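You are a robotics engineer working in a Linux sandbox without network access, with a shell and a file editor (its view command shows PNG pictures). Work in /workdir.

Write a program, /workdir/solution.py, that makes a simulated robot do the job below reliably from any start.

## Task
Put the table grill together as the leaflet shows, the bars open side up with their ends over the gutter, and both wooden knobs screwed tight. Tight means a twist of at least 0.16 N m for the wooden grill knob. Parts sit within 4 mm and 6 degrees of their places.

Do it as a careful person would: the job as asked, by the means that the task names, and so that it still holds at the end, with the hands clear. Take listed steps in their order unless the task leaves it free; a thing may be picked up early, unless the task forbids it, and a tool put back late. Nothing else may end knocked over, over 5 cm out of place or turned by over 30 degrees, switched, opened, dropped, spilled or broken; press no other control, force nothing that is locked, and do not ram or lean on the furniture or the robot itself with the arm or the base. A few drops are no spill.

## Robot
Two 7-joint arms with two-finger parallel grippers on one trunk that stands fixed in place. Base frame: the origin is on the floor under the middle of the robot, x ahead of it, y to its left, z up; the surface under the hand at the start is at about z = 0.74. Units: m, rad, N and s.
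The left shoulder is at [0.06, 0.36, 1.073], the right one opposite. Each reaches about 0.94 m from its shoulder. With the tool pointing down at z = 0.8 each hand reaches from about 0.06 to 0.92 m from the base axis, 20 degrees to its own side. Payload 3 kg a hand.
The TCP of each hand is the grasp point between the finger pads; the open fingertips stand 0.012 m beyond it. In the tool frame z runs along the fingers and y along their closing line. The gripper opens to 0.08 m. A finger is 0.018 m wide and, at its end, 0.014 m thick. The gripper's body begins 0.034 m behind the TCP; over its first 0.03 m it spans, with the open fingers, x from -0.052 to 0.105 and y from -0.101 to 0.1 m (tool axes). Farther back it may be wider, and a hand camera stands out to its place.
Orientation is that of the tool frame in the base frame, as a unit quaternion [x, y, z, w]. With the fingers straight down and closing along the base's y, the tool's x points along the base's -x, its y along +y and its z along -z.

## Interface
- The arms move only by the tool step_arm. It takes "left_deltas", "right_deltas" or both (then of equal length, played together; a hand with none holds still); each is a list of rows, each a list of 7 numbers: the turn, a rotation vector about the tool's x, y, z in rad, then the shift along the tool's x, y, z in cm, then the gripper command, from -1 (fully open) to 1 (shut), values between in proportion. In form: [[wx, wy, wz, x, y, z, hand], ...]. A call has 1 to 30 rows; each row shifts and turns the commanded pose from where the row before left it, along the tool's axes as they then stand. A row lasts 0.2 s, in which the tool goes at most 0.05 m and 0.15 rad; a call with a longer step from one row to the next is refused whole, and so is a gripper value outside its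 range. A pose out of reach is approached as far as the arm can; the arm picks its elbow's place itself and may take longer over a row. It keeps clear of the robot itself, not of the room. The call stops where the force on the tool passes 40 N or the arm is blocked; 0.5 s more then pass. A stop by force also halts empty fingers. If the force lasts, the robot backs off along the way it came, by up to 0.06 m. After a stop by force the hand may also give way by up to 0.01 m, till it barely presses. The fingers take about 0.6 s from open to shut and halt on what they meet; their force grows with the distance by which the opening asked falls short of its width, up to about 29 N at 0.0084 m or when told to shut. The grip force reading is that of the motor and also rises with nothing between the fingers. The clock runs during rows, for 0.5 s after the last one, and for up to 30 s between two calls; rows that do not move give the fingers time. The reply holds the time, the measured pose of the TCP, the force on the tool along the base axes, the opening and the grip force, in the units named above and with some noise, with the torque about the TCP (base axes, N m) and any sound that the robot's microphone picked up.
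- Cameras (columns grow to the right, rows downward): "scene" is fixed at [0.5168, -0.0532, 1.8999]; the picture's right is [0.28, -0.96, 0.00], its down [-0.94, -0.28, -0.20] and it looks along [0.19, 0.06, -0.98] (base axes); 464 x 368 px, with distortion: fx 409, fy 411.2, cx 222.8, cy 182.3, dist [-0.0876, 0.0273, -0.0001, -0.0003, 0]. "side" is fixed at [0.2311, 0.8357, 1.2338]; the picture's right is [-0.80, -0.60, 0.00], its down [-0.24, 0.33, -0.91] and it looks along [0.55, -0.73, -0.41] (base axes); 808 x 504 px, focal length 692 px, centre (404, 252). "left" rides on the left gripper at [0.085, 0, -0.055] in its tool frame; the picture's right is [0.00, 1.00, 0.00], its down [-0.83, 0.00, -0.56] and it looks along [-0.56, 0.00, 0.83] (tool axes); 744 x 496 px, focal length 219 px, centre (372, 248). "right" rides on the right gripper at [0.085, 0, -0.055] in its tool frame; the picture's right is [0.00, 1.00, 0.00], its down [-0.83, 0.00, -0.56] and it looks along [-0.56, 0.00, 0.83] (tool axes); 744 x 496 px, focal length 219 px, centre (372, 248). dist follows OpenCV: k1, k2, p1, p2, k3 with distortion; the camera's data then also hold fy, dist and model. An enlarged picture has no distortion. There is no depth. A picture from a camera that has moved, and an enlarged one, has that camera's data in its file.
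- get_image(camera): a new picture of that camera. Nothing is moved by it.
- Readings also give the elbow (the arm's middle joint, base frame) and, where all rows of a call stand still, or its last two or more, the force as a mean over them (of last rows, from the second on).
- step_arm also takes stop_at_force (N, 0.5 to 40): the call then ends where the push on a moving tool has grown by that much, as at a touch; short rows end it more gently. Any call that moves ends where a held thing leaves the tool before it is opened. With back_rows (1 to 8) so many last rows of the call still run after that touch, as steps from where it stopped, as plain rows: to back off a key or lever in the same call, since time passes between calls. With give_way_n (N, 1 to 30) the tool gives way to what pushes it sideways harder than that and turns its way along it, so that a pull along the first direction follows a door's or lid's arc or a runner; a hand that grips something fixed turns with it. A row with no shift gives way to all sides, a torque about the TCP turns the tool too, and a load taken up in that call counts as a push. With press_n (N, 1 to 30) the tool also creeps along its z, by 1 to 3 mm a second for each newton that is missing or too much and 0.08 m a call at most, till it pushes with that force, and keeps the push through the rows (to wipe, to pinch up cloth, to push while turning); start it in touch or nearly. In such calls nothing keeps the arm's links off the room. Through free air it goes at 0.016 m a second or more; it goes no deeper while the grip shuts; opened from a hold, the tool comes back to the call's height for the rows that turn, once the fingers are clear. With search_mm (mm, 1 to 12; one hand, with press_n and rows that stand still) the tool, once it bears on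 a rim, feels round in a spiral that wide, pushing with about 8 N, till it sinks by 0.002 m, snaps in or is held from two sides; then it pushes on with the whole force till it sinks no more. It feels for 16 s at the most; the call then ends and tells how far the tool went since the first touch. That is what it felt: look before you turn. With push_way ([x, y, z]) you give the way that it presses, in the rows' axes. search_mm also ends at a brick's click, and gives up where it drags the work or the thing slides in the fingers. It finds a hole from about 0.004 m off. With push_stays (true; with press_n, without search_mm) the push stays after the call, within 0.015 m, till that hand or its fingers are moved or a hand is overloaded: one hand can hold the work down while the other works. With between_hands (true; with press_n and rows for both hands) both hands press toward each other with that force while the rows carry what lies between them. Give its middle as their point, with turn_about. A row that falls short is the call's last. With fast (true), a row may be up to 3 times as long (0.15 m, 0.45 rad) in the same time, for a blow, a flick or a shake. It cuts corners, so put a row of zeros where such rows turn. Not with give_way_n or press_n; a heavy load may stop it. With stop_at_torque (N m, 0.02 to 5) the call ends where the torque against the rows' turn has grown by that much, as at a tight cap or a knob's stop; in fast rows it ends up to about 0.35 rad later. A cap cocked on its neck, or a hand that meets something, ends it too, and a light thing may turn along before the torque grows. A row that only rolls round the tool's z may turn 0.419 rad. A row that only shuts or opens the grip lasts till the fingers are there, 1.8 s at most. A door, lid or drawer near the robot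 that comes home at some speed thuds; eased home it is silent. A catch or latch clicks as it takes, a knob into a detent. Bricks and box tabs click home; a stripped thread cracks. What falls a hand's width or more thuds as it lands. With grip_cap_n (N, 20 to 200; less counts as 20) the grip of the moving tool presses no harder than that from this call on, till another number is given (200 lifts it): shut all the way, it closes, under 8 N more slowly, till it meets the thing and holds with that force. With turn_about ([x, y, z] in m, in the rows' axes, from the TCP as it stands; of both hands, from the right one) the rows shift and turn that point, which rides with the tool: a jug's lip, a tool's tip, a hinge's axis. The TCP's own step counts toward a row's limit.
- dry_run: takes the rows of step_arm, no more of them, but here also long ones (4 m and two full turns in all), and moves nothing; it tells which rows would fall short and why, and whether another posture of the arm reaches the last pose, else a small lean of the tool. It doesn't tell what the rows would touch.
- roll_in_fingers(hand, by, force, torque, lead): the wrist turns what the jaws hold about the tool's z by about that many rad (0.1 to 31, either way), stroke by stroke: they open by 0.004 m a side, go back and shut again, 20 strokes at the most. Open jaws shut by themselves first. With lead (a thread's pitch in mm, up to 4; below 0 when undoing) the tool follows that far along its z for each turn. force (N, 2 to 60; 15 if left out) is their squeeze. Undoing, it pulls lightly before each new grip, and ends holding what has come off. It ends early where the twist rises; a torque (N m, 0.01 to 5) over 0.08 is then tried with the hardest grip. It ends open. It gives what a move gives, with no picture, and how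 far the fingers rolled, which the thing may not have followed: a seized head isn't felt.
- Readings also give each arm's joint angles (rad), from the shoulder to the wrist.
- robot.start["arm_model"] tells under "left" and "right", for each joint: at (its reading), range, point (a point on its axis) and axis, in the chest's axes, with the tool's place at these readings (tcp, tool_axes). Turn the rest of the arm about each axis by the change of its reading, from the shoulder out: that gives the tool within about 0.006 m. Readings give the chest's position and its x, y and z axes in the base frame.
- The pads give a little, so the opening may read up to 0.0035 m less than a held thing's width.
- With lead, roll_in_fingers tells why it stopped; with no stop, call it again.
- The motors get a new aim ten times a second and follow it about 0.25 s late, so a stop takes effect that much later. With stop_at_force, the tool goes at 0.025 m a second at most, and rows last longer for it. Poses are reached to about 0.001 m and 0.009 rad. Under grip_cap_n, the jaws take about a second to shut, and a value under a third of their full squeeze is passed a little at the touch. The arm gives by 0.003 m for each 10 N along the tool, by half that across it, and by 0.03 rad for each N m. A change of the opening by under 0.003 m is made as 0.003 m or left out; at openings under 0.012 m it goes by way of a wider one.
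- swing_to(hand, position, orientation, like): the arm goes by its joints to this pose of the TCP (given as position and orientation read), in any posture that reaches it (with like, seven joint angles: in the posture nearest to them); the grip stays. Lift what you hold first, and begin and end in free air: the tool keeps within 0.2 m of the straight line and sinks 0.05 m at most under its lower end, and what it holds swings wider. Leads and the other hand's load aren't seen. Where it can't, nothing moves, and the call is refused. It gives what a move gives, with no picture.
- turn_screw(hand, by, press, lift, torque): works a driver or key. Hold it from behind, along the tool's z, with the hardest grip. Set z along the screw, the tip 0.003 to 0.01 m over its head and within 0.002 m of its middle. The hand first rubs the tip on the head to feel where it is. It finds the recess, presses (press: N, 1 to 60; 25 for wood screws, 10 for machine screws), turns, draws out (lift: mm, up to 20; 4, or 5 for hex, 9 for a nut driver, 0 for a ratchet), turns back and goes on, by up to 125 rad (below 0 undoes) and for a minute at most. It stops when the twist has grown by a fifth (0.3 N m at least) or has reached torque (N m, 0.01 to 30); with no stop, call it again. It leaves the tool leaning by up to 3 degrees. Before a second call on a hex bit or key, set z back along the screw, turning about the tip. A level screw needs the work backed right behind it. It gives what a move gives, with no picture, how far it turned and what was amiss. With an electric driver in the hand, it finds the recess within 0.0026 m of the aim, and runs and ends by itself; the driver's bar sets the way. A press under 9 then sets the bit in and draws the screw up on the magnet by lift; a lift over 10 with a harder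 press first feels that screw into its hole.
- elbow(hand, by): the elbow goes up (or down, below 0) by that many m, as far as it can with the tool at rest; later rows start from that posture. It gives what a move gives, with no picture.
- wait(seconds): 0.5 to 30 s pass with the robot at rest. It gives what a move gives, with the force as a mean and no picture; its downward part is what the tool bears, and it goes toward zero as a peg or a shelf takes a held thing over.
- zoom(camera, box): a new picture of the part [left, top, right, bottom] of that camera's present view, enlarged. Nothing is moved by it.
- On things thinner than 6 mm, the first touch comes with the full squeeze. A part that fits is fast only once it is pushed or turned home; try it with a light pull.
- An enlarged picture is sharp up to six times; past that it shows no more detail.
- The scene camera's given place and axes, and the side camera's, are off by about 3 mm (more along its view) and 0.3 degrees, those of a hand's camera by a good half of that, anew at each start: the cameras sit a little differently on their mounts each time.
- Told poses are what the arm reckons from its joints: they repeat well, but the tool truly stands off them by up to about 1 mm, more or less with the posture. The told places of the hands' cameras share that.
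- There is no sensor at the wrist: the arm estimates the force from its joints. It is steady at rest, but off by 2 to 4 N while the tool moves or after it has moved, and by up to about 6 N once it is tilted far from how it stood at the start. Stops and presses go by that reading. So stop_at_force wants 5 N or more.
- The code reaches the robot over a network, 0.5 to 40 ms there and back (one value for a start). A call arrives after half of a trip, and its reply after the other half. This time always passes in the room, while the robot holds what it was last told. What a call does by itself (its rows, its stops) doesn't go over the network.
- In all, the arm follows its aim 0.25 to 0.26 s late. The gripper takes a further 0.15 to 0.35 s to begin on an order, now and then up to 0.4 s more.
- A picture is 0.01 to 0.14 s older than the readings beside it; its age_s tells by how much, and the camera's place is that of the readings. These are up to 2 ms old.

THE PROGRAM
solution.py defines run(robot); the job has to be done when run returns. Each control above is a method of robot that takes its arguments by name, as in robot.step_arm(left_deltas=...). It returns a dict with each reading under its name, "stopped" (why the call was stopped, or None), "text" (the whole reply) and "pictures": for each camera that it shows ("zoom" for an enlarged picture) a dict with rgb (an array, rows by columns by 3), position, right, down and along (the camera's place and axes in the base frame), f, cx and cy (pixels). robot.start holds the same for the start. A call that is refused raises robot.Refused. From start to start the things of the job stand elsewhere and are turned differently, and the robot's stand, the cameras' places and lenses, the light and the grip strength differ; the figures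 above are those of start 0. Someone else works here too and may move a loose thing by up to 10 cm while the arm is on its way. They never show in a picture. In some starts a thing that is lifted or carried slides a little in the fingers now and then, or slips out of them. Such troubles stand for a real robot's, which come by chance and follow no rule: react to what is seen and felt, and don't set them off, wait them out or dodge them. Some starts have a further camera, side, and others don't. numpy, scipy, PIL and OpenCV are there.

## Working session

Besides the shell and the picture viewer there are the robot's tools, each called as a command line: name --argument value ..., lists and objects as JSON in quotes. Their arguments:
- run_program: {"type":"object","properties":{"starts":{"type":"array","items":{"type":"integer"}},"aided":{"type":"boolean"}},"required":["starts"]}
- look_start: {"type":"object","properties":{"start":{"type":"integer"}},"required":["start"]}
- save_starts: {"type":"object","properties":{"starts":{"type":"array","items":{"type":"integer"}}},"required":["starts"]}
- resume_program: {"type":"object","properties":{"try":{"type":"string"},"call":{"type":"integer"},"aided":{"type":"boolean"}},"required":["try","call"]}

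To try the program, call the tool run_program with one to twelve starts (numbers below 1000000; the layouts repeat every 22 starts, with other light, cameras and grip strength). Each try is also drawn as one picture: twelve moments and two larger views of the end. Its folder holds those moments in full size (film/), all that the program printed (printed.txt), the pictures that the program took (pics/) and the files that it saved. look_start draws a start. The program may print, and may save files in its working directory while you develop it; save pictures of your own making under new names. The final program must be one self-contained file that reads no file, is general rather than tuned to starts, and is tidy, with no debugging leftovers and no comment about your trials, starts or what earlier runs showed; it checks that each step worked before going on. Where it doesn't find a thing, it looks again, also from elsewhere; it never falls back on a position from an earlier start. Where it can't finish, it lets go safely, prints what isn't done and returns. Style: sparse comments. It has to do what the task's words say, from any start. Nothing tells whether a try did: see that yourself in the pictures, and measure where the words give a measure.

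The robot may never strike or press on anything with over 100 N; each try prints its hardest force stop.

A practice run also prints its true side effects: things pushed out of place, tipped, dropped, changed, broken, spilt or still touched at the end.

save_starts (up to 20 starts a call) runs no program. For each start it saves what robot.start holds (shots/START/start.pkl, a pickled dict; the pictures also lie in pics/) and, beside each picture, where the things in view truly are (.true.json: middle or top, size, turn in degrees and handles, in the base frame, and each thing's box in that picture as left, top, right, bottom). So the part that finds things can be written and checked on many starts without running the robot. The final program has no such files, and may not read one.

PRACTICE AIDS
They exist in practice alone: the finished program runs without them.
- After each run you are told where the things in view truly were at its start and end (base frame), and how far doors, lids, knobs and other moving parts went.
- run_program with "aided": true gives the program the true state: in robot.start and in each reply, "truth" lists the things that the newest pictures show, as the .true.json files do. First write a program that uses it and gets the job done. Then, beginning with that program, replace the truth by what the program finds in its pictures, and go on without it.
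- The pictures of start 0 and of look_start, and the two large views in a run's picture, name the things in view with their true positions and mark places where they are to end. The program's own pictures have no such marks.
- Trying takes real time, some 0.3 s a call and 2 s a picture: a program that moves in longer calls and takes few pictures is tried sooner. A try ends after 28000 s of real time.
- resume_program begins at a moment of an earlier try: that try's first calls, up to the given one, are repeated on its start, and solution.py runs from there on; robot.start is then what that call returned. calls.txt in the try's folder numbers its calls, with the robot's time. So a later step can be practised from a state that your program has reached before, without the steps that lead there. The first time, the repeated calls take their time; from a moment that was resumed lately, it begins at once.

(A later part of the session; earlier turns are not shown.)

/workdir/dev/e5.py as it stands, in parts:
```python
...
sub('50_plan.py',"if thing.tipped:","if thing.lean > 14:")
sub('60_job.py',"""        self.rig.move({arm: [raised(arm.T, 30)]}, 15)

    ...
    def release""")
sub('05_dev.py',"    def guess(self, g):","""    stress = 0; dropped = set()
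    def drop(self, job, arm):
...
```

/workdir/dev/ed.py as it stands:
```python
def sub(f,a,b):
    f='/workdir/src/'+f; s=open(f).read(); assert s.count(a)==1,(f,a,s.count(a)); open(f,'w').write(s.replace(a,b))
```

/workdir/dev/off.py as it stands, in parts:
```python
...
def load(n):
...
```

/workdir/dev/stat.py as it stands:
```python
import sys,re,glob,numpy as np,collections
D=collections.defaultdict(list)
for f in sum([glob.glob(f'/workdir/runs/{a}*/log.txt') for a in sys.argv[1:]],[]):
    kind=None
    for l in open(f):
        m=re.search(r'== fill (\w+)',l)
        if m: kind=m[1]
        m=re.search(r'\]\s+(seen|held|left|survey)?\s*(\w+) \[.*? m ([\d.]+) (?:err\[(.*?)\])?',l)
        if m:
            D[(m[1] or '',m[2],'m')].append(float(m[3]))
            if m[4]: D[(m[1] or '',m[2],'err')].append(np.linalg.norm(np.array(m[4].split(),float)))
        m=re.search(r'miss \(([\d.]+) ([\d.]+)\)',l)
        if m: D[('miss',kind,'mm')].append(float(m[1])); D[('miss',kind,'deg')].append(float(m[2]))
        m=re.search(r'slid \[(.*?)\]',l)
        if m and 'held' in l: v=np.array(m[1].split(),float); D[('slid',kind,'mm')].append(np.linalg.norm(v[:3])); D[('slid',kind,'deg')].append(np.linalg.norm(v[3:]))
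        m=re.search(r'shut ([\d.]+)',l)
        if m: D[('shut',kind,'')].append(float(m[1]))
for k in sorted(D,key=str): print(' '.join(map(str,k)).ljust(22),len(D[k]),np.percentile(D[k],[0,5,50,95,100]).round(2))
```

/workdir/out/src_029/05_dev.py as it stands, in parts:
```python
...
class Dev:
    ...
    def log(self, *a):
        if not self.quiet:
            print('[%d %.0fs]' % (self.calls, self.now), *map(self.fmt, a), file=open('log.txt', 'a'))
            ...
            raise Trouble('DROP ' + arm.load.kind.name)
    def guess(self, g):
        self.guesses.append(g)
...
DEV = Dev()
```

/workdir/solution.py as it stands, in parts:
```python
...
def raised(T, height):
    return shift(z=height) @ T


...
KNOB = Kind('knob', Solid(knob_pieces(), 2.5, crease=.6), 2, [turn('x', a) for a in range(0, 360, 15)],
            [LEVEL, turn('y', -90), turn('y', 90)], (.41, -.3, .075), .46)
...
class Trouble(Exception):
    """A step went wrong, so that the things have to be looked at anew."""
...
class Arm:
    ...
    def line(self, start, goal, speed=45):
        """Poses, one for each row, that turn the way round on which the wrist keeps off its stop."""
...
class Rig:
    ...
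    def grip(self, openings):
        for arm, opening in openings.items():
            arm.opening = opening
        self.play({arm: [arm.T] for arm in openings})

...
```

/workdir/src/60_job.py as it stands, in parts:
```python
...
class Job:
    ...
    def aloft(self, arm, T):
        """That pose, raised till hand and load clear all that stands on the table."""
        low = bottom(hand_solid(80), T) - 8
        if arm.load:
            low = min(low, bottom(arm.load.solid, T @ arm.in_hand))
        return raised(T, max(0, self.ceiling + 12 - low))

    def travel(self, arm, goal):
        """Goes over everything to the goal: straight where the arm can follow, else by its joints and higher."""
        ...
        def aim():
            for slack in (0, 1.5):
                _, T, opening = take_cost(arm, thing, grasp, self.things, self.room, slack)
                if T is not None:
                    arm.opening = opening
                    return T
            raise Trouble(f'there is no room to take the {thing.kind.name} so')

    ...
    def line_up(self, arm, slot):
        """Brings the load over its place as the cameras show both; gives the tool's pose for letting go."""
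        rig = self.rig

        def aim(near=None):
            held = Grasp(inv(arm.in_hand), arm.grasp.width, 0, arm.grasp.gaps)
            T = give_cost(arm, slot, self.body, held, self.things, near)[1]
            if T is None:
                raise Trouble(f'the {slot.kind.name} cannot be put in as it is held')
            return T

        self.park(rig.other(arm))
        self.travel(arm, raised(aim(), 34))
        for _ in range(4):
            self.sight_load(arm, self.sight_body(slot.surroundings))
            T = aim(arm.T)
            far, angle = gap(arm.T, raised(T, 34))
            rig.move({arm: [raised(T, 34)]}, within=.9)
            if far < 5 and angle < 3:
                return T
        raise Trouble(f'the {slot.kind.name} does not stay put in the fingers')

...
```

```bash
cd /workdir/runs; grep -n -B7 -A2 "did not follow" 034_start124/log.txt | cut -c1-330; grep -n -B8 -A26 "TROUBLE stopped in row 20" 034_start124/log.txt | grep -v "swung\|review" | cut -c1-210; cd ../dev; python3 stat.py 030 034
```

```text
22-[74 109s]    swung right (0.22 0.26) [ -42.9  -51.5   19.5  170.8   51.9   61.7 -101.3]
23-[78 120s]    swing refused
24-[79 123s]    swung right (0.68 0.21) [ 11.6  15.5   1.9 107.4  -0.6  57.1  15.6]
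25-[84 125s]    body [770.3  16.1 740.2] yaw 178.1 pitch 0.0 roll 0.0 m 0.44 err[0.9 0.6 0.2] 0
26-[90 137s]    ! step_arm stopped in row 17 (right hand): the force on the tool passed its limit at 40 N (the readings are from after the stop) | 
27-[90 137s] slid stopped in row 17 (right hand): the force on the tool passed its limit at 40 N (the readings are from after the stop); the commanded pose is now the measured one ((3.10 28.10 [-3.5  1.4  3.6] (165.18 84.83)) (3.10 28.00 [-0.7  1.4  1.2] (123.64 84.95)))
28-[95 140s]    body [740.2   3.2 740.2] yaw -174.7 pitch 0.0 roll 0.0 m 0.45 err[0.7 0.6 0.2] 0
29:[95 140s] !!!!!!!! TROUBLE the body did not follow
30-[101 150s]    swung right (0.22 0.17) [ -42.9  -51.5   19.4  170.8   51.9   61.9 -101.4]
31-[104 156s]    swung left (0.41 0.26) [ -42.9  -51.6   19.6  170.9   51.9   61.6 -101.3]
144-[332 455s] plan 2.56 left [844.2 294.5 767.3] [ 1.3 10.9 14. ] [-0.1  0.  -1. ]
147-[339 467s]   seen bar [844.3 295.  766.1] yaw -176.7 pitch 0.2 roll 0.1 m 0.54 err[0.3 1.  0.1] 0
148-[341 468s]   seen bar [844.2 295.1 766. ] yaw -176.6 pitch 0.1 roll -0.2 m 0.59 err[ 0.2  1.1 -0. ] 0
149-[344 473s]   down 0.11 [-0.1 -0.4  0.1] [-0.7  0.   1.5] 7.80
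150-[345 474s]   shut 2.40 28.20 [0.6 1.6 4. ]
151-[348 480s]    ! step_arm stopped in row 20 (left hand): the held thing left the tool | 
152:[348 480s] !!!!!!!! TROUBLE stopped in row 20 (left hand): the held thing left the tool; the commanded pose is now the measured one
156-[380 506s] survey body [680.5  -0.7 740.8] yaw -90.8 pitch 0.1 roll 0.0 m 0.41 err[-0.   0.6  0.8] 0
164-[382 506s]   weighed bar [684.7 -74.3 860.2] yaw 179.1 pitch -4.1 roll 2.3 m 0.17 err[ -7.3 -10.3  31.2] 4 0.24 -> bar [691.3 -70.2 869.1] yaw 179.5 pitch -0.8 roll -63.4 m 0.35 err[-0.7 -6.2 40.1] 1 0.40
165-[384 506s]   weighed bar [842.  295.5 771.2] yaw -176.2 pitch 0.3 roll -3.9 m 0.03 err[  1.  -36.5   5.2] 1 0.03 -> bar [824.5 361.2 782.8] yaw -85.8 pitch -12.9 roll 101.0 m 0.11 err[-14.5  -8.8  16.8] 89 
166-[386 506s]   weighed bar [693.1 -70.3 813.7] yaw -0.9 pitch 2.2 roll 54.9 m 0.33 err[  1.1  -6.3 -15.3] 2 0.44 -> bar [692.9 -64.5 829.1] yaw -0.9 pitch 2.3 roll -0.5 m 0.55 err[ 0.9 -0.5  0.1] 2 0.69
167-[386 506s]   parts (4 2 1 6 2)
168-[386 506s] == fill bar [105.   -6.4  87.4]
169-[386 506s] plan 1.21 right [692.9 -64.5 829.1] [ 0.  10.9 13.6] [-0.  0. -1.]
171-[391 581s]   seen bar [692.8 -64.5 830.4] yaw 178.7 pitch -1.9 roll -0.6 m 0.44 err[ 0.8 -0.5  1.4] 2
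172-[393 583s]   seen bar [693.  -64.9 830.1] yaw 178.8 pitch -2.0 roll 0.0 m 0.50 err[ 1.  -0.9  1.1] 2
173-[395 586s]   down -0.48 [ 0.1  0.4 -0.5] [-1.4  1.   1.8] 7.80
174-[396 587s]   shut 2.70 27.60 [-2.2  1.8  2.1]
175-[402 591s]    body [680.3  -1.1 741. ] yaw -90.8 pitch 0.1 roll 0.0 m 0.38 err[-0.2  0.2  1. ] 0
176-[402 591s]   held bar [ 672.8 -106.1  862. ] yaw 179.0 pitch -2.7 roll 0.0 m 0.51 err[ 0.8 -0.1  1. ] 3 slid [-0.1 -0.9  0.2  0.2 -0.2  0.3]
177-[404 598s]    ! step_arm stopped in row 23 (right hand): the force on the tool changed by as much as was asked | 
178-[404 598s]   lowered (0 0) 0.96 [-0.4 -0.2  1. ] [-1.6  1.1  1.5]
 body err              1097 [0.1  0.24 0.77 1.49 2.07]
 body m                1097 [0.24 0.33 0.4  0.47 0.51]
held bar err           265 [0.1  0.3  0.93 1.65 2.3 ]
held bar m             265 [0.42 0.45 0.51 0.56 0.59]
held bearer err        88 [0.3  0.37 0.87 1.62 2.06]
held bearer m          88 [0.51 0.55 0.64 0.68 0.71]
held brick err         189 [0.3  0.63 1.21 1.84 2.41]
held brick m           189 [0.37 0.43 0.52 0.63 0.68]
held gutter err        46 [0.24 0.42 0.94 1.77 2.28]
held gutter m          46 [0.42 0.47 0.55 0.59 0.64]
held knob err          106 [0.1  0.34 0.84 1.62 1.89]
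held knob m            106 [0.47 0.5  0.58 0.68 0.7 ]
left bar err           132 [0.17 0.32 0.81 1.54 2.09]
left bar m             132 [0.38 0.41 0.48 0.54 0.56]
left bearer err        44 [0.14 0.25 0.75 1.46 1.57]
left bearer m          44 [0.6  0.62 0.67 0.73 0.74]
left brick err         88 [0.22 0.42 0.94 1.72 2.23]
left brick m           88 [0.58 0.62 0.65 0.7  0.72]
left gutter err        22 [0.3  0.45 0.87 1.52 1.53]
left gutter m          22 [0.44 0.47 0.52 0.55 0.56]
left knob err          84 [0.14 0.33 0.76 1.57 2.49]
left knob m            84 [0.44 0.51 0.61 0.67 0.68]
miss bar deg           132 [0.14 0.25 0.74 1.45 1.87]
miss bar mm            132 [0.36 0.6  1.15 1.74 2.24]
miss bearer deg        44 [0.07 0.1  0.42 1.28 1.58]
miss bearer mm         44 [0.2  0.22 0.61 0.87 1.31]
miss brick deg         88 [0.25 0.42 0.85 1.14 1.33]
miss brick mm          88 [0.37 0.76 1.16 1.75 2.22]
miss gutter deg        22 [0.11 0.12 0.31 1.52 1.89]
miss gutter mm         22 [0.2  0.3  0.99 1.53 1.54]
miss knob deg          84 [0.03 0.11 0.34 0.86 1.12]
miss knob mm           84 [0.04 0.21 4.69 8.18 8.87]
seen bar err           272 [0.14 0.41 1.   1.86 2.87]
seen bar m             272 [0.42 0.5  0.57 0.62 0.65]
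seen bearer err        90 [0.3  0.57 1.15 1.87 2.1 ]
seen bearer m          90 [0.44 0.61 0.68 0.7  0.72]
seen brick err         180 [ 0.99  1.19  1.7   2.21 62.32]
seen brick m           180 [0.02 0.54 0.61 0.66 0.68]
seen gutter err        44 [0.42 0.44 1.43 2.91 3.14]
seen gutter m          44 [0.31 0.37 0.46 0.51 0.53]
seen knob err          206 [1.4000e-01 3.3000e-01 8.7000e-01 1.8200e+00 8.3607e+02]
seen knob m            206 [0.01 0.52 0.62 0.69 0.7 ]
shut bar               136 [2.  2.2 2.5 2.7 4.7]
shut bearer            45 [3.6 3.7 3.9 4.  4. ]
shut brick             89 [44.6 44.7 44.8 44.9 45.6]
shut gutter            22 [2.6 2.6 2.7 2.8 2.9]
shut knob              85 [22.4  23.04 30.8  31.48 51.9 ]
shut None              15 [22.4  23.24 23.9  37.17 51.8 ]
slid bar deg           265 [ 0.    0.17  1.    2.4  19.2 ]
slid bar mm            265 [0.   0.1  0.52 1.21 2.95]
slid bearer deg        88 [0.   0.1  0.47 1.32 1.7 ]
slid bearer mm         88 [0.14 0.17 0.36 1.15 2.98]
slid brick deg         189 [0.   0.14 0.68 2.01 2.81]
slid brick mm          189 [0.   0.14 0.79 1.8  4.62]
slid gutter deg        46 [0.1  0.15 0.61 1.63 1.72]
slid gutter mm         46 [0.1  0.22 0.77 3.16 4.69]
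slid knob deg          106 [0.   0.1  0.37 0.88 2.45]
slid knob mm           106 [0.   0.14 0.5  1.78 2.92]
survey body err        106 [0.1  0.23 0.75 1.4  1.66]
survey body m          106 [0.36 0.37 0.43 0.49 0.49]
```

```bash
cd /workdir/runs; python3 - <<'EOF'
import glob,re
n=0
for f in sorted(glob.glob('02[2-5]*/log.txt')+glob.glob('03[04]*/log.txt')):
    n+=1; kind=None; L=open(f).readlines()
    for i,l in enumerate(L):
        m=re.search(r'== fill (\w+)',l)
        if m: kind=m[1]
        if 'TROUBLE' in l and ('left the tool' in l or 'not in the fingers' in l):
            prev=[re.sub(r'^\[.*?\]\s+','',x).split()[0] for x in L[i-4:i] if 'swung' not in x and '! step' not in x]
            print(f.split('/')[0],kind,re.search(r'row \d+|not in the',l)[0],prev[-1], end=' | ')
print(n)
EOF
```

```text
022_start31 brick row 5 shut | 022_start34 bar row 5 shut | 022_start42 bar row 3 shut | 022_start42 knob not in the held | 024_start47 gutter row 5 shut | 024_start62 bearer row 5 shut | 024_start64 brick row 5 shut | 025_start70 bar row 5 shut | 025_start78 bar row 5 shut | 030_start116 bar row 5 shut | 030_start120 bearer row 5 shut | 034_start123 bar row 5 shut | 034_start124 bar row 20 shut | 034_start130 bar row 5 shut | 034_start130 knob row 5 meeting | 58
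```

```bash
cd /workdir/dev && cp -r ../src ../out/src_034 && python3 - <<'EOF'
from ed import sub
sub('05_dev.py', '''    def guess(self, g):''', '''    late = 0
    def drop_late(self, job, arm, goal):
        key = len(job.undone)
        if key not in self.dropped and arm.load.kind is not KNOB and np.random.rand() < self.late:
            self.dropped.add(key)
            s = np.random.uniform(.2, 1)
            path = arm.line(job.aloft(arm, arm.T), job.aloft(arm, goal))
            job.travel(arm, path[int(s * (len(path) - 1))])
            job.rig.grip({arm: max(arm.width + 4, 12)}); job.rig.grip({arm: 0})
            raise Trouble('DROP %s at %s' % (arm.load.kind.name, arm.load.place))
    def guess(self, g):''')
sub('60_job.py', '''        self.travel(arm, raised(aim(), 34))
''', '''        DEV.drop_late(self, arm, raised(aim(), 34))  # DEV
        self.travel(arm, raised(aim(), 34))
''')
EOF
python3 build.py; printf '\n\nDEV.late = .25\n' >> ../solution.py
```

```text
(no output)
```

run_program --starts '[132,134,136,138,139,140]' --aided true

```text
start 132: the program ran to its end; ended at 3178 s after 1572 calls; force stops 0; side effects: none; picture: runs/035_start132/film.png
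truly, at the start (base frame, m): table grill body middle [0.674, 0.047, 0.781], turned -96.0 degrees; grill bar middle [0.816, 0.494, 0.766], turned -90.0 degrees; grill bar middle [0.816, 0.456, 0.766], turned -90.0 degrees; grill bar middle [0.815, 0.418, 0.766], turned -90.0 degrees; grill bar middle [0.815, 0.38, 0.766], turned -90.0 degrees; grill bar middle [0.815, 0.342, 0.766], turned -90.0 degrees; grill bar middle [0.815, 0.304, 0.766], turned -90.0 degrees; notched bearer middle [0.751, -0.21, 0.766], turned 0.0 degrees; notched bearer middle [0.751, -0.247, 0.766], turned 0.0 degrees; grease gutter middle [0.75, -0.295, 0.762], turned 0.0 degrees; fire brick middle [0.678, -0.348, 0.763], turned -90.0 degrees; fire brick middle [0.678, -0.412, 0.763], turned -90.0 degrees; fire brick middle [0.822, -0.349, 0.763], turned -90.0 degrees; fire brick middle [0.822, -0.413, 0.763], turned -90.0 degrees; wooden grill knob middle [0.637, 0.431, 0.767], turned 129.0 degrees; wooden grill knob middle [0.637, 0.344, 0.767], turned -73.0 degrees
truly, at the end (base frame, m): table grill body middle [0.624, 0.031, 0.781], turned -90.0 degrees; grill bar middle [0.634, 0.053, 0.828], turned -90.0 degrees; grill bar middle [0.635, 0.095, 0.828], turned -90.0 degrees; grill bar middle [0.636, 0.011, 0.828], turned 90.0 degrees; grill bar middle [0.636, 0.081, 0.792], turned 138.0 degrees; grill bar middle [0.636, -0.031, 0.828], turned 90.0 degrees; grill bar middle [0.636, -0.073, 0.828], turned -90.0 degrees; notched bearer middle [0.569, 0.031, 0.811], turned 90.0 degrees; notched bearer middle [0.714, 0.032, 0.817], turned 90.0 degrees; grease gutter middle [0.539, 0.032, 0.797], turned 90.0 degrees; fire brick middle [0.641, -0.064, 0.772], turned -90.0 degrees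; fire brick middle [0.642, -0.002, 0.772], turned -90.0 degrees; fire brick middle [0.642, 0.127, 0.772], turned -90.0 degrees; fire brick middle [0.642, 0.062, 0.772], turned 89.0 degrees; wooden grill knob middle [0.637, 0.431, 0.767], turned -151.0 degrees; wooden grill knob middle [0.603, 0.315, 0.766], turned 34.0 degrees
Setback: DROP brick at [ 790.2 -316.5  853.4]
Setback: DROP bar at [683.3  92.5 864.1]
Setback: DROP bar at [765.7 371.1 862.4]
Setback: DROP bar at [636.2  93.7 866.5]
Setback: the bar does not go in
a bar has left its place
Setback: the bar does not go in
Setback: the bar is not in the fingers as it should be
Setback: the bar is not in the fingers as it should be
Setback: no bar is in sight
Setback: no bar is in sight
Setback: no bar is in sight
Setback: no bar is in sight
Setback: no bar is in sight
Setback: no bar is in sight
Setback: no bar is in sight
Setback: no bar is in sight
Setback: no bar is in sight
Not done: 1 x bar, 2 x knob

start 134: the program ran to its end; ended at 1315 s after 693 calls; force stops 0; side effects: none; picture: runs/035_start134/film.png
truly, at the start (base frame, m): table grill body middle [0.675, 0.076, 0.781], turned -90.0 degrees; grill bar middle [0.813, 0.535, 0.766], turned -89.0 degrees; grill bar middle [0.581, 0.536, 0.748], turned -178.0 degrees; grill bar middle [0.814, 0.459, 0.766], turned -89.0 degrees; grill bar middle [0.814, 0.421, 0.766], turned -89.0 degrees; grill bar middle [0.815, 0.383, 0.766], turned -89.0 degrees; grill bar middle [0.816, 0.345, 0.766], turned -89.0 degrees; notched bearer middle [0.75, -0.155, 0.766], turned 0.0 degrees; notched bearer middle [0.75, -0.192, 0.766], turned 0.0 degrees; grease gutter middle [0.75, -0.24, 0.762], turned 0.0 degrees; fire brick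 middle [0.678, -0.294, 0.763], turned -90.0 degrees; fire brick middle [0.678, -0.358, 0.763], turned -90.0 degrees; fire brick middle [0.822, -0.294, 0.763], turned -90.0 degrees; fire brick middle [0.822, -0.358, 0.763], turned -90.0 degrees; wooden grill knob middle [0.651, 0.52, 0.767], turned -25.0 degrees; wooden grill knob middle [0.648, 0.333, 0.767], turned 150.0 degrees
truly, at the end (base frame, m): table grill body middle [0.615, 0.07, 0.781], turned -90.0 degrees; grill bar middle [0.624, 0.133, 0.828], turned -90.0 degrees; grill bar middle [0.625, 0.175, 0.828], turned -90.0 degrees; grill bar middle [0.627, 0.007, 0.828], turned -90.0 degrees; grill bar middle [0.625, 0.049, 0.828], turned -90.0 degrees; grill bar middle [0.625, 0.09, 0.828], turned -90.0 degrees; grill bar middle [0.625, -0.035, 0.828], turned -90.0 degrees; notched bearer middle [0.56, 0.069, 0.811], turned 90.0 degrees; notched bearer middle [0.704, 0.07, 0.817], turned 90.0 degrees; grease gutter middle [0.529, 0.07, 0.797], turned 91.0 degrees; fire brick middle [0.633, -0.024, 0.772], turned -90.0 degrees; fire brick middle [0.632, 0.038, 0.772], turned -90.0 degrees; fire brick middle [0.632, 0.166, 0.772], turned -90.0 degrees; fire brick middle [0.632, 0.102, 0.772], turned -89.0 degrees; wooden grill knob middle [0.632, 0.243, 0.828], turned 107.0 degrees; wooden grill knob middle [0.633, -0.103, 0.828], turned -164.0 degrees
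Setback: DROP brick at [633.8 -28.6 856.5]

start 136: the program ran to its end; ended at 1220 s after 663 calls; force stops 1, the hardest at 40 N; side effects: none; picture: runs/035_start136/film.png
truly, at the start (base frame, m): table grill body middle [0.702, -0.125, 0.781], turned -90.0 degrees; grill bar middle [0.585, 0.327, 0.748], turned 170.0 degrees; grill bar middle [0.799, 0.294, 0.766], turned -89.0 degrees; grill bar middle [0.799, 0.256, 0.766], turned -89.0 degrees; grill bar middle [0.8, 0.218, 0.766], turned -89.0 degrees; grill bar middle [0.8, 0.18, 0.766], turned -89.0 degrees; grill bar middle [0.801, 0.142, 0.766], turned -89.0 degrees; notched bearer middle [0.75, -0.355, 0.766], turned 0.0 degrees; notched bearer middle [0.75, -0.392, 0.766], turned 0.0 degrees; grease gutter middle [0.75, -0.44, 0.762], turned 0.0 degrees; fire brick middle [0.678, -0.494, 0.763], turned -90.0 degrees; fire brick middle [0.678, -0.558, 0.763], turned -90.0 degrees; fire brick middle [0.822, -0.494, 0.763], turned -90.0 degrees; fire brick middle [0.822, -0.558, 0.763], turned -90.0 degrees; wooden grill knob middle [0.828, 0.345, 0.767], turned 79.0 degrees; wooden grill knob middle [0.659, 0.196, 0.767], turned -90.0 degrees
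truly, at the end (base frame, m): table grill body middle [0.615, -0.072, 0.781], turned -90.0 degrees; grill bar middle [0.626, -0.009, 0.828], turned -90.0 degrees; grill bar middle [0.626, -0.052, 0.828], turned 90.0 degrees; grill bar middle [0.626, -0.094, 0.828], turned 90.0 degrees; grill bar middle [0.627, -0.135, 0.828], turned 90.0 degrees; grill bar middle [0.627, -0.177, 0.828], turned -90.0 degrees; grill bar middle [0.625, 0.033, 0.828], turned -90.0 degrees; notched bearer middle [0.561, -0.073, 0.811], turned 90.0 degrees; notched bearer middle [0.704, -0.072, 0.817], turned 90.0 degrees; grease gutter middle [0.529, -0.071, 0.797], turned 91.0 degrees; fire brick middle [0.633, -0.165, 0.772], turned -90.0 degrees; fire brick middle [0.633, -0.104, 0.772], turned -90.0 degrees; fire brick middle [0.632, 0.024, 0.772], turned -90.0 degrees; fire brick middle [0.631, -0.04, 0.772], turned -90.0 degrees; wooden grill knob middle [0.632, 0.102, 0.828], turned 111.0 degrees; wooden grill knob middle [0.634, -0.244, 0.828], turned 127.0 degrees
Setback: DROP bar at [779.6 101.4 856.6]
Setback: the body did not follow

start 138: the program ran to its end; ended at 1677 s after 966 calls; force stops 0; side effects: none; picture: runs/035_start138/film.png
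truly, at the start (base frame, m): table grill body middle [0.721, 0.084, 0.781], turned -91.0 degrees; grill bar middle [0.769, 0.534, 0.766], turned -90.0 degrees; grill bar middle [0.769, 0.496, 0.766], turned -90.0 degrees; grill bar middle [0.769, 0.458, 0.766], turned -90.0 degrees; grill bar middle [0.769, 0.42, 0.766], turned -90.0 degrees; grill bar middle [0.769, 0.382, 0.766], turned -90.0 degrees; grill bar middle [0.769, 0.344, 0.766], turned -90.0 degrees; notched bearer middle [0.75, -0.155, 0.766], turned 0.0 degrees; notched bearer middle [0.75, -0.192, 0.766], turned 0.0 degrees; grease gutter middle [0.75, -0.24, 0.762], turned 0.0 degrees; fire brick middle [0.678, -0.294, 0.763], turned -90.0 degrees; fire brick middle [0.678, -0.358, 0.763], turned -90.0 degrees; fire brick middle [0.822, -0.294, 0.763], turned -90.0 degrees; fire brick middle [0.822, -0.358, 0.763], turned -90.0 degrees; wooden grill knob middle [0.624, 0.546, 0.767], turned -115.0 degrees; wooden grill knob middle [0.614, 0.347, 0.767], turned -36.0 degrees
truly, at the end (base frame, m): table grill body middle [0.594, 0.095, 0.781], turned -90.0 degrees; grill bar middle [0.769, 0.534, 0.766], turned -90.0 degrees; grill bar middle [0.769, 0.496, 0.766], turned -90.0 degrees; grill bar middle [0.769, 0.458, 0.766], turned -90.0 degrees; grill bar middle [0.769, 0.42, 0.766], turned -90.0 degrees; grill bar middle [0.769, 0.382, 0.766], turned -90.0 degrees; grill bar middle [0.769, 0.344, 0.766], turned -90.0 degrees; notched bearer middle [0.508, 0.095, 0.801], turned 90.0 degrees; notched bearer middle [0.539, 0.096, 0.811], turned 90.0 degrees; grease gutter middle [0.75, -0.24, 0.762], turned 0.0 degrees; fire brick middle [0.611, 0.0, 0.772], turned -90.0 degrees; fire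 brick middle [0.611, 0.063, 0.772], turned -90.0 degrees; fire brick middle [0.611, 0.191, 0.772], turned -90.0 degrees; fire brick middle [0.61, 0.126, 0.772], turned -90.0 degrees; wooden grill knob middle [0.62, 0.549, 0.767], turned 145.0 degrees; wooden grill knob middle [0.615, 0.4, 0.767], turned 54.0 degrees
Setback: DROP brick at [672.4 -10.5 851.9]
Setback: the bearer has not settled in its place
Setback: the bearer does not go in
Setback: DROP bearer at [539.8  95.8 855.4]
Setback: the bearer does not go in
Setback: no bearer can be taken
Setback: no bearer can be taken
Setback: no bearer can be taken
Setback: no bearer can be taken
Setback: no bearer can be taken
Not done: 2 x bearer, 1 x gutter, 6 x bar, 2 x knob

start 139: the program ran to its end; ended at 1143 s after 610 calls; force stops 0; side effects: none; picture: runs/035_start139/film.png
truly, at the start (base frame, m): table grill body middle [0.803, 0.036, 0.781], turned 88.0 degrees; grill bar middle [0.837, 0.491, 0.766], turned -91.0 degrees; grill bar middle [0.837, 0.453, 0.766], turned -91.0 degrees; grill bar middle [0.836, 0.415, 0.766], turned -91.0 degrees; grill bar middle [0.835, 0.377, 0.766], turned -91.0 degrees; grill bar middle [0.834, 0.339, 0.766], turned -91.0 degrees; grill bar middle [0.834, 0.301, 0.766], turned -91.0 degrees; notched bearer middle [0.8, -0.205, 0.766], turned 0.0 degrees; notched bearer middle [0.8, -0.242, 0.766], turned 0.0 degrees; grease gutter middle [0.8, -0.29, 0.762], turned 0.0 degrees; fire brick middle [0.728, -0.344, 0.763], turned -90.0 degrees; fire brick middle [0.728, -0.408, 0.763], turned -90.0 degrees; fire brick middle [0.872, -0.344, 0.763], turned -90.0 degrees; fire brick middle [0.872, -0.408, 0.763], turned -90.0 degrees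; wooden grill knob middle [0.626, 0.263, 0.756], turned -109.0 degrees; wooden grill knob middle [0.657, 0.339, 0.767], turned -123.0 degrees
truly, at the end (base frame, m): table grill body middle [0.68, 0.01, 0.781], turned 90.0 degrees; grill bar middle [0.837, 0.491, 0.766], turned -91.0 degrees; grill bar middle [0.837, 0.453, 0.766], turned -91.0 degrees; grill bar middle [0.836, 0.415, 0.766], turned -91.0 degrees; grill bar middle [0.835, 0.377, 0.766], turned -91.0 degrees; grill bar middle [0.834, 0.339, 0.766], turned -91.0 degrees; grill bar middle [0.834, 0.301, 0.766], turned -91.0 degrees; notched bearer middle [0.8, -0.205, 0.766], turned 0.0 degrees; notched bearer middle [0.8, -0.242, 0.766], turned 0.0 degrees; grease gutter middle [0.8, -0.29, 0.762], turned 0.0 degrees; fire brick middle [0.663, -0.085, 0.772], turned -90.0 degrees; fire brick middle [0.708, -0.162, 0.796], turned -95.0 degrees; fire brick middle [0.662, 0.104, 0.772], turned -90.0 degrees; fire brick middle [0.663, -0.021, 0.772], turned -90.0 degrees; wooden grill knob middle [0.626, 0.263, 0.756], turned -109.0 degrees; wooden grill knob middle [0.657, 0.339, 0.767], turned -123.0 degrees
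Setback: DROP brick at [ 687.1 -164.9  853.6]
Setback: stopped in row 5 (right hand): the held thing left the tool; the commanded pose is now the measured one
Setback: no brick is in sight
Setback: no brick is in sight
Setback: no brick is in sight
Setback: no brick is in sight
Setback: no brick is in sight
Setback: no brick is in sight
Setback: no brick is in sight
Setback: no brick is in sight
Setback: no brick is in sight
Not done: 1 x brick, 2 x bearer, 1 x gutter, 6 x bar, 2 x knob

start 140: the program ran to its end; ended at 2161 s after 1049 calls; force stops 0; side effects: none; picture: runs/035_start140/film.png
truly, at the start (base frame, m): table grill body middle [0.691, -0.061, 0.781], turned -86.0 degrees; grill bar middle [0.775, 0.38, 0.766], turned -89.0 degrees; grill bar middle [0.776, 0.342, 0.766], turned -89.0 degrees; grill bar middle [0.776, 0.304, 0.766], turned -89.0 degrees; grill bar middle [0.776, 0.266, 0.766], turned -89.0 degrees; grill bar middle [0.777, 0.228, 0.766], turned -89.0 degrees; grill bar middle [0.777, 0.19, 0.766], turned -89.0 degrees; notched bearer middle [0.75, -0.305, 0.766], turned 0.0 degrees; notched bearer middle [0.75, -0.342, 0.766], turned 0.0 degrees; grease gutter middle [0.75, -0.39, 0.762], turned 0.0 degrees; fire brick middle [0.678, -0.444, 0.763], turned -90.0 degrees; fire brick middle [0.678, -0.508, 0.763], turned -90.0 degrees; fire brick middle [0.822, -0.444, 0.763], turned -90.0 degrees; fire brick middle [0.822, -0.508, 0.763], turned -90.0 degrees; wooden grill knob middle [0.624, 0.313, 0.767], turned 1.0 degrees; wooden grill knob middle [0.624, 0.234, 0.777], turned -179.0 degrees
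truly, at the end (base frame, m): table grill body middle [0.624, -0.051, 0.781], turned -90.0 degrees; grill bar middle [0.634, 0.054, 0.828], turned 90.0 degrees; grill bar middle [0.635, -0.072, 0.828], turned 90.0 degrees; grill bar middle [0.636, -0.03, 0.828], turned 90.0 degrees; grill bar middle [0.634, -0.114, 0.828], turned 90.0 degrees; grill bar middle [0.636, -0.156, 0.828], turned -90.0 degrees; grill bar middle [0.634, 0.012, 0.828], turned -90.0 degrees; notched bearer middle [0.713, -0.05, 0.817], turned 90.0 degrees; notched bearer middle [0.569, -0.051, 0.811], turned 90.0 degrees; grease gutter middle [0.539, -0.051, 0.797], turned 90.0 degrees; fire brick middle [0.642, -0.144, 0.772], turned -90.0 degrees; fire brick middle [0.641, -0.082, 0.772], turned -90.0 degrees; fire brick middle [0.64, 0.043, 0.772], turned -90.0 degrees; fire brick middle [0.64, -0.019, 0.772], turned -90.0 degrees; wooden grill knob middle [0.642, -0.224, 0.828], turned -131.0 degrees; wooden grill knob middle [0.642, 0.122, 0.828], turned -180.0 degrees
Setback: DROP bar at [751.2 125.2 856. ]
Setback: DROP bar at [706.1  92.6 864.5]
Setback: DROP bar at [690.5 135.6 863.8]
Setback: the fingers did not get round the bar
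Setback: the bar is not where it was
Setback: the bar is not in the fingers as it should be
Setback: the bar cannot be put in as it is held
Setback: stopped in row 12 (left hand): the held thing left the tool; the commanded pose is now the measured one
```

```bash
cd /workdir/runs; grep -v "swung\|review" 035_start138/log.txt | cut -c1-200 | awk '/DROP brick/{p=1} p' | grep -v "^\[[0-9 s]*\]    body" | head -90
```

```text
[188 277s] !!!!!!!! TROUBLE DROP brick at [672.4 -10.5 851.9]
[220 302s] survey body [623.3  69.3 740.3] yaw 89.8 pitch -0.1 roll -0.1 m 0.41 err[ 0.8 -0.7  0.3] 180
[222 302s]   weighed brick [ 656.  -159.1  740. ] yaw 0.1 pitch -0.1 roll -4.3 m 0.49 err[  34.  -133.1  -32. ] 0 0.49 -> brick [ 655.8 -159.1  740.6] yaw 0.1 pitch 0.0 roll -5.3 m 0.50 err[  33.8 -13
[224 302s]   weighed brick [673.1 -10.1 851.3] yaw -0.9 pitch -1.2 roll 0.4 m 0.07 err[ 4.1 -0.1 39.3] 1 0.20 -> brick [671.4  -9.8 851. ] yaw -0.9 pitch -2.1 roll 0.9 m 0.08 err[ 2.4  0.2 39. ] 2 0.2
[226 302s]   weighed brick [ 820.9 -356.5  768.6] yaw 0.4 pitch 5.9 roll -0.8 m 0.10 err[ 151.9 -346.5  -43.4] 6 0.11 -> brick [ 819.9 -352.8  770.1] yaw 1.6 pitch 5.9 roll -0.6 m 0.05 err[ 150.9 -342
[226 302s]   parts (4 2 1 6 2) 
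      brick [ 655.8 -159.1  740.6] yaw 0.1 pitch 0.0 roll -5.3 m 0.50 err[  33.8 -133.1  -31.4] 0
[226 302s] == fill brick [31.5  0.  32.5]
[226 302s] shove inf inf None
[226 302s] body way ((623 69 89) (610 100 90)) ([141.5  42.   78. ] [-141.5  -42.    78. ])
[241 363s] slid None ((2.80 40.10 [ 4.9 -9.5  1.3] (4.91 0.35)) (2.80 40.20 [ 1.1 -9.8  2. ] (4.67 0.14)))
[246 366s] shove inf 22.67 (right [  -0.    -1.     0.3   -1.     0.     0.    -0.    -0.3   -1.   628.3 -174.6  769. ] [-65.   -0.1   0. ])
[252 394s]    ! step_arm stopped in row 18 (right hand): the force on the tool changed by as much as was asked | 
[253 399s]   shoved [-65.   -0.1   0. ] [1.7 0.7 1.2]
[282 422s] survey body [611.9  95.4 740.2] yaw 90.0 pitch -0.1 roll -0.0 m 0.39 err[0.4 0.4 0.2] 180
[284 422s]   weighed bearer [ 751.  -193.8  766.1] yaw 0.0 pitch 0.0 roll -7.0 m 0.52 err[ 1.  -1.8  0.1] 0 0.67 -> bearer [ 750.8 -192.1  765.7] yaw -0.0 pitch 0.1 roll 0.1 m 0.58 err[ 0.8 -0.1 -0.3]
[286 422s]   weighed brick [ 655.8 -159.2  739.7] yaw 0.3 pitch -0.4 roll -7.9 m 0.33 err[  44.8 -159.2  -32.3] 0 0.33 -> brick [ 655.7 -159.2  739.6] yaw 0.1 pitch 0.1 roll -7.5 m 0.32 err[  44.7 -15
[288 422s]   weighed brick [671.  -11.2 852.8] yaw -1.2 pitch 1.3 roll -1.6 m 0.08 err[ 14.  -27.2  40.8] 2 0.18 -> brick [670.7 -11.  853. ] yaw -1.2 pitch 0.7 roll -1.5 m 0.07 err[ 13.7 -27.   41. ]
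[290 422s]   weighed brick [ 820.5 -357.   770.7] yaw 0.9 pitch 6.2 roll 0.4 m 0.14 err[ 163.5 -373.   -41.3] 6 0.14 -> brick [ 820.3 -356.9  770.6] yaw 0.5 pitch 5.6 roll 0.9 m 0.03 err[ 163.3 -372.9
[290 422s]   parts (4 2 1 6 2)
[290 422s] plan 2.79 left [658.5  16.4 811.9] [-0.  0. 14.] [ 0.  0. -1.]
[295 474s]   seen brick [659.   17.4 810.8] yaw 0.2 pitch 16.0 roll -0.1 m 0.64 err[ 2.   1.4 -1.2] 16
[297 475s]   seen brick [659.2  17.5 810.6] yaw 0.2 pitch 16.3 roll -0.1 m 0.57 err[ 2.2  1.5 -1.4] 16
[300 480s]   down -0.17 [ 0.4 -0.1 -0.2] [-0.5 -0.9  0.7] 58.80
[301 482s]   shut 44.80 40.20 [-0.8 -0.4  1. ]
[307 486s]   held brick [612.8 126.7 807.3] yaw -0.2 pitch 0.5 roll -0.2 m 0.48 err[ 1.8  1.7 -0.7] 0 slid [-0.1  0.  -1.1  0.2 -0.2 -0.1]
[309 493s]   lowered (0 0) 0.28 [-0.5  0.3  0.3] [-1.1 -0.8 -2.3]
[312 493s]   held brick [611.4 127.5 772.9] yaw -0.1 pitch -0.3 roll 0.0 m 0.56 err[ 1.4  1.5 -1.1] 0 slid [ 0.4 -0.1 -0.3  0.1  0.4  0.1]
[312 493s]   before -2.31
[317 497s]   left brick [611.4 127.5 771.9] yaw -0.0 pitch 0.1 roll 0.5 m 0.63 err[ 1.4  1.5 -0.1] 0 miss (0.92 0.44) [ 0.7  0.2 -0.6]
[317 497s] == fill bearer [ 0. 72. 77.]
[317 497s] plan 1.59 right [ 750.8 -192.1  765.7] [-0.   0.  14.5] [ 0.  0. -1.]
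[324 510s]   seen bearer [ 750.3 -192.6  767.1] yaw -0.1 pitch 0.3 roll -0.0 m 0.71 err[ 0.3 -0.6  1.1] 0
[326 511s]   seen bearer [ 750.1 -192.6  767.3] yaw -0.1 pitch -0.0 roll -0.2 m 0.71 err[ 0.1 -0.6  1.3] 0
[328 515s]   down 0.16 [0.7 0.6 0.2] [-0.3  0.6  2.5] 17.60
[329 516s]   shut 3.60 40.10 [0.  0.3 1.9]
[335 522s]   held bearer [539.7  96.  849.2] yaw 89.9 pitch 0.1 roll -0.8 m 0.60 err[ 0.7 -1.   0.2] 0 slid [-0.2 -0.   1.   0.3 -0.   0. ]
[337 530s]   lowered (0 0) -0.28 [-0.6  0.5 -0.3] [ 0.6 -0.7 -1.8]
[340 530s]   held bearer [539.3  95.3 816.7] yaw 90.3 pitch 0.2 roll 3.2 m 0.60 err[ 0.3 -0.7  0.7] 0 slid [-0.1  0.7  0.2 -3.3 -0.   0. ]
[340 530s]   before -0.40
[345 533s]   left bearer [539.9  95.1 811.5] yaw 90.1 pitch -0.1 roll 1.3 m 0.68 err[ 0.9 -0.9  0.5] 0 miss (5.95 1.39) [-0.  -0.1 -6. ]
[345 533s] !!!!!!!! TROUBLE the bearer has not settled in its place
[376 558s] survey body [612.   95.5 740.1] yaw 90.0 pitch -0.0 roll -0.1 m 0.39 err[0.5 0.5 0.1] 180
[378 558s]   weighed bearer [ 632.6 -610.8  773. ] yaw 90.1 pitch 1.2 roll 0.6 m 0.28 err[-117.4 -455.8    7. ] 90 0.43 -> bearer [ 634.8 -618.3  765.1] yaw 90.3 pitch -3.2 roll 6.3 m 0.19 err[-115.2 
[380 558s]   weighed bearer [943.5 223.2 757.7] yaw 103.9 pitch -0.5 roll -22.1 m 0.32 err[193.5 378.2  -8.3] 76 0.47 -> bearer [956.6 222.6 739.4] yaw 103.9 pitch -0.1 roll 114.2 m 0.29 err[206.6 377
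[382 558s]   weighed bearer [ 632.4 -596.6  773.8] yaw 90.2 pitch 6.0 roll 1.3 m 0.26 err[-117.6 -441.6    7.8] 90 0.41 -> bearer [ 634.7 -598.2  760.1] yaw 90.2 pitch 4.7 roll 8.0 m 0.22 err[-115.3 -
[384 558s]   weighed bearer [941.3 221.4 762.8] yaw 104.0 pitch -0.0 roll -17.1 m 0.28 err[191.3 376.4  -3.2] 76 0.43 -> bearer [943.6 224.4 751.6] yaw 104.0 pitch -0.1 roll 149.5 m 0.31 err[193.6 379
[386 558s]   weighed bearer [ 633.5 -616.9  817.2] yaw 90.1 pitch 2.8 roll -4.5 m 0.27 err[-116.5 -461.9   51.2] 90 0.42 -> bearer [ 633.6 -608.2  818.8] yaw 90.1 pitch 5.2 roll -4.4 m 0.23 err[-116.4
[388 558s]   weighed bearer [930.6 177.7 829.1] yaw 104.0 pitch -0.1 roll -17.6 m 0.32 err[180.6 332.7  63.1] 76 0.47 -> bearer [931.  178.5 824.6] yaw 103.9 pitch -0.4 roll 151.3 m 0.21 err[181.  333
[388 558s]   parts (4 1 1 6 2)
[388 558s] == fill bearer [ 0. 72. 77.]
[388 558s] plan 1.62 right [ 751.  -154.7  765.4] [-0.   0.  14.5] [ 0.  0. -1.]
[393 632s]   seen bearer [ 750.1 -155.4  766.9] yaw -0.0 pitch 0.0 roll 0.2 m 0.70 err[ 0.1 -0.4  0.9] 0
[395 634s]   seen bearer [ 750.  -155.5  767. ] yaw -0.1 pitch 0.0 roll -0.1 m 0.70 err[ 0.  -0.5  1. ] 0
[398 639s]   down 0.26 [-0.6  0.3  0.3] [ 0.2 -1.   1.8] 18.40
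[399 640s]   shut 3.60 39.60 [-0.6 -1.3  4. ]
[405 646s]   held bearer [540.6  95.8 851.2] yaw 90.0 pitch -0.2 roll -1.0 m 0.61 err[ 0.6 -0.2  0.2] 0 slid [ 0.2 -0.1  0.6  0.8  0.1 -0. ]
[407 651s]    ! step_arm stopped in row 9 (right hand): the force on the tool changed by as much as was asked | 
[407 651s]   lowered (0 0) 24.19 [ 0.4  0.2 24.2] [ 1.3  0.1 -1. ]
[409 653s]    ! step_arm stopped in row 5 (right hand): the force on the tool changed by as much as was asked | 
[409 653s]   lowered (1 0) 23.98 [-0.1  0.2 24. ] [ 0.6 -0.5 -0.2]
[411 655s]    ! step_arm stopped in row 5 (right hand): the force on the tool changed by as much as was asked | 
[411 655s]   lowered (-1 0) 24.08 [-0.1 -0.4 24.1] [ 0.4  1.3 -1.7]
[413 658s]    ! step_arm stopped in row 4 (right hand): the force on the tool changed by as much as was asked | 
[413 658s]   lowered (0 1) 24.08 [-0.1  0.1 24.1] [-0.4  0.5 -0.6]
[415 660s]    ! step_arm stopped in row 5 (right hand): the force on the tool changed by as much as was asked | 
[415 660s]   lowered (0 -1) 24.18 [ 0.2  0.4 24.2] [ 0.  -0.2 -1.1]
[417 662s]    ! step_arm stopped in row 5 (right hand): the force on the tool changed by as much as was asked | 
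[417 662s]   lowered (1.80 0.00) 24.18 [-0.1 -0.6 24.2] [ 0.2 -0.5 -0.5]
[419 665s]    ! step_arm stopped in row 5 (right hand): the force on the tool changed by as much as was asked | 
[419 665s]   lowered (-1.80 0.00) 24.38 [ 0.6  0.4 24.4] [-0.8  0.3 -0.8]
[421 667s]    ! step_arm stopped in row 5 (right hand): the force on the tool changed by as much as was asked | 
[421 667s]   lowered (0.00 1.80) 24.18 [-0.5  0.2 24.2] [-0.4 -0.4 -2.4]
[423 670s]    ! step_arm stopped in row 5 (right hand): the force on the tool changed by as much as was asked | 
[423 670s]   lowered (0.00 -1.80) 24.19 [ 0.1 -1.  24.2] [ 0.   0.  -1.1]
[429 672s]   held bearer [539.8  94.5 852.2] yaw 90.0 pitch 0.0 roll -0.9 m 0.62 err[ 0.8 -0.5  0.2] 0 slid [-0.1 -0.2 -0.1  0.6 -0.1  0. ]
[431 676s]    ! step_arm stopped in row 10 (right hand): the force on the tool changed by as much as was asked | 
[431 676s]   lowered (0 0) 24.06 [ 0.   0.4 24.1] [-0.6 -0.8  0.1]
[433 679s]    ! step_arm stopped in row 5 (right hand): the force on the tool changed by as much as was asked | 
[433 679s]   lowered (1 0) 24.16 [-0.2  0.3 24.2] [ 0.5  0.5 -1. ]
[435 681s]    ! step_arm stopped in row 5 (right hand): the force on the tool changed by as much as was asked | 
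[435 681s]   lowered (-1 0) 24.15 [ 0.1  0.6 24.2] [-1.2  0.9  0. ]
[437 684s]    ! step_arm stopped in row 5 (right hand): the force on the tool changed by as much as was asked | 
[437 684s]   lowered (0 1) 24.15 [ 0.1  0.1 24.2] [ 0.3 -1.5 -0.7]
[439 686s]    ! step_arm stopped in row 5 (right hand): the force on the tool changed by as much as was asked | 
[439 686s]   lowered (0 -1) 23.98 [-0.3 -1.1 24. ] [ 0.   1.3 -1.4]
[441 689s]    ! step_arm stopped in row 5 (right hand): the force on the tool changed by as much as was asked | 
[441 689s]   lowered (1.80 0.00) 23.76 [ 0.2  0.  23.8] [-0.1 -0.1  0. ]
[443 691s]    ! step_arm stopped in row 5 (right hand): the force on the tool changed by as much as was asked | 
[443 691s]   lowered (-1.80 0.00) 23.85 [ 0.2  0.6 23.9] [-0.4  0.7  0. ]
```

```bash
cd /workdir; ls src dev; wc -l src/*; cat dev/build.py; tail -3 solution.py
```

```text
dev:
build.py
core.py
e1.py
e2.py
e3.py
e4.py
e5.py
ed.py
ext.py
first.json
fit_body.py
fit_body2.py
fit_gut.py
fit_pad.py
fit_parts.py
fitgeo.py
geo0.py
l_tip.py
m.jpg
m.png
mont.py
o1.txt
off.py
off2.py
pk.py
probe_lib.py
room.png
stat.py
summ.py
summ2.py
sv.py
t.py
t1.py
t2.py
t_b.py
t_c.py
t_d.py
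t_e.py
t_f.py
t_find.py
t_g.py
t_knob.py
t_knob2.py
t_knob3.py
t_len.py
t_plan.py
t_plan2.py
t_resc.py
t_rev.py
t_roll.py
t_station.py
t_w.py
tail_resume.py
tipped.json
tri.py
trk.py
trk2.py

src:
00_head.py
05_dev.py
10_shapes.py
20_vision.py
30_robot.py
40_bench.py
50_plan.py
60_job.py
    85 src/00_head.py
    81 src/05_dev.py
   216 src/10_shapes.py
   380 src/20_vision.py
   266 src/30_robot.py
   231 src/40_bench.py
   442 src/50_plan.py
   546 src/60_job.py
  2247 total
import glob,sys,re
def text(dev=True,upto='99'):
    s=''.join(open(f).read() for f in sorted(glob.glob('/workdir/src/[0-9]*.py')) if f.split('/')[-1][:2]<=upto and (dev or 'dev' not in f.split('/')[-1]))
    if not dev: s=''.join(l for l in s.splitlines(True) if not l.rstrip().endswith('# DEV'))
    return s
if __name__=='__main__':
    open('/workdir/solution.py','w').write(text('final' not in sys.argv))


DEV.late = .25
```

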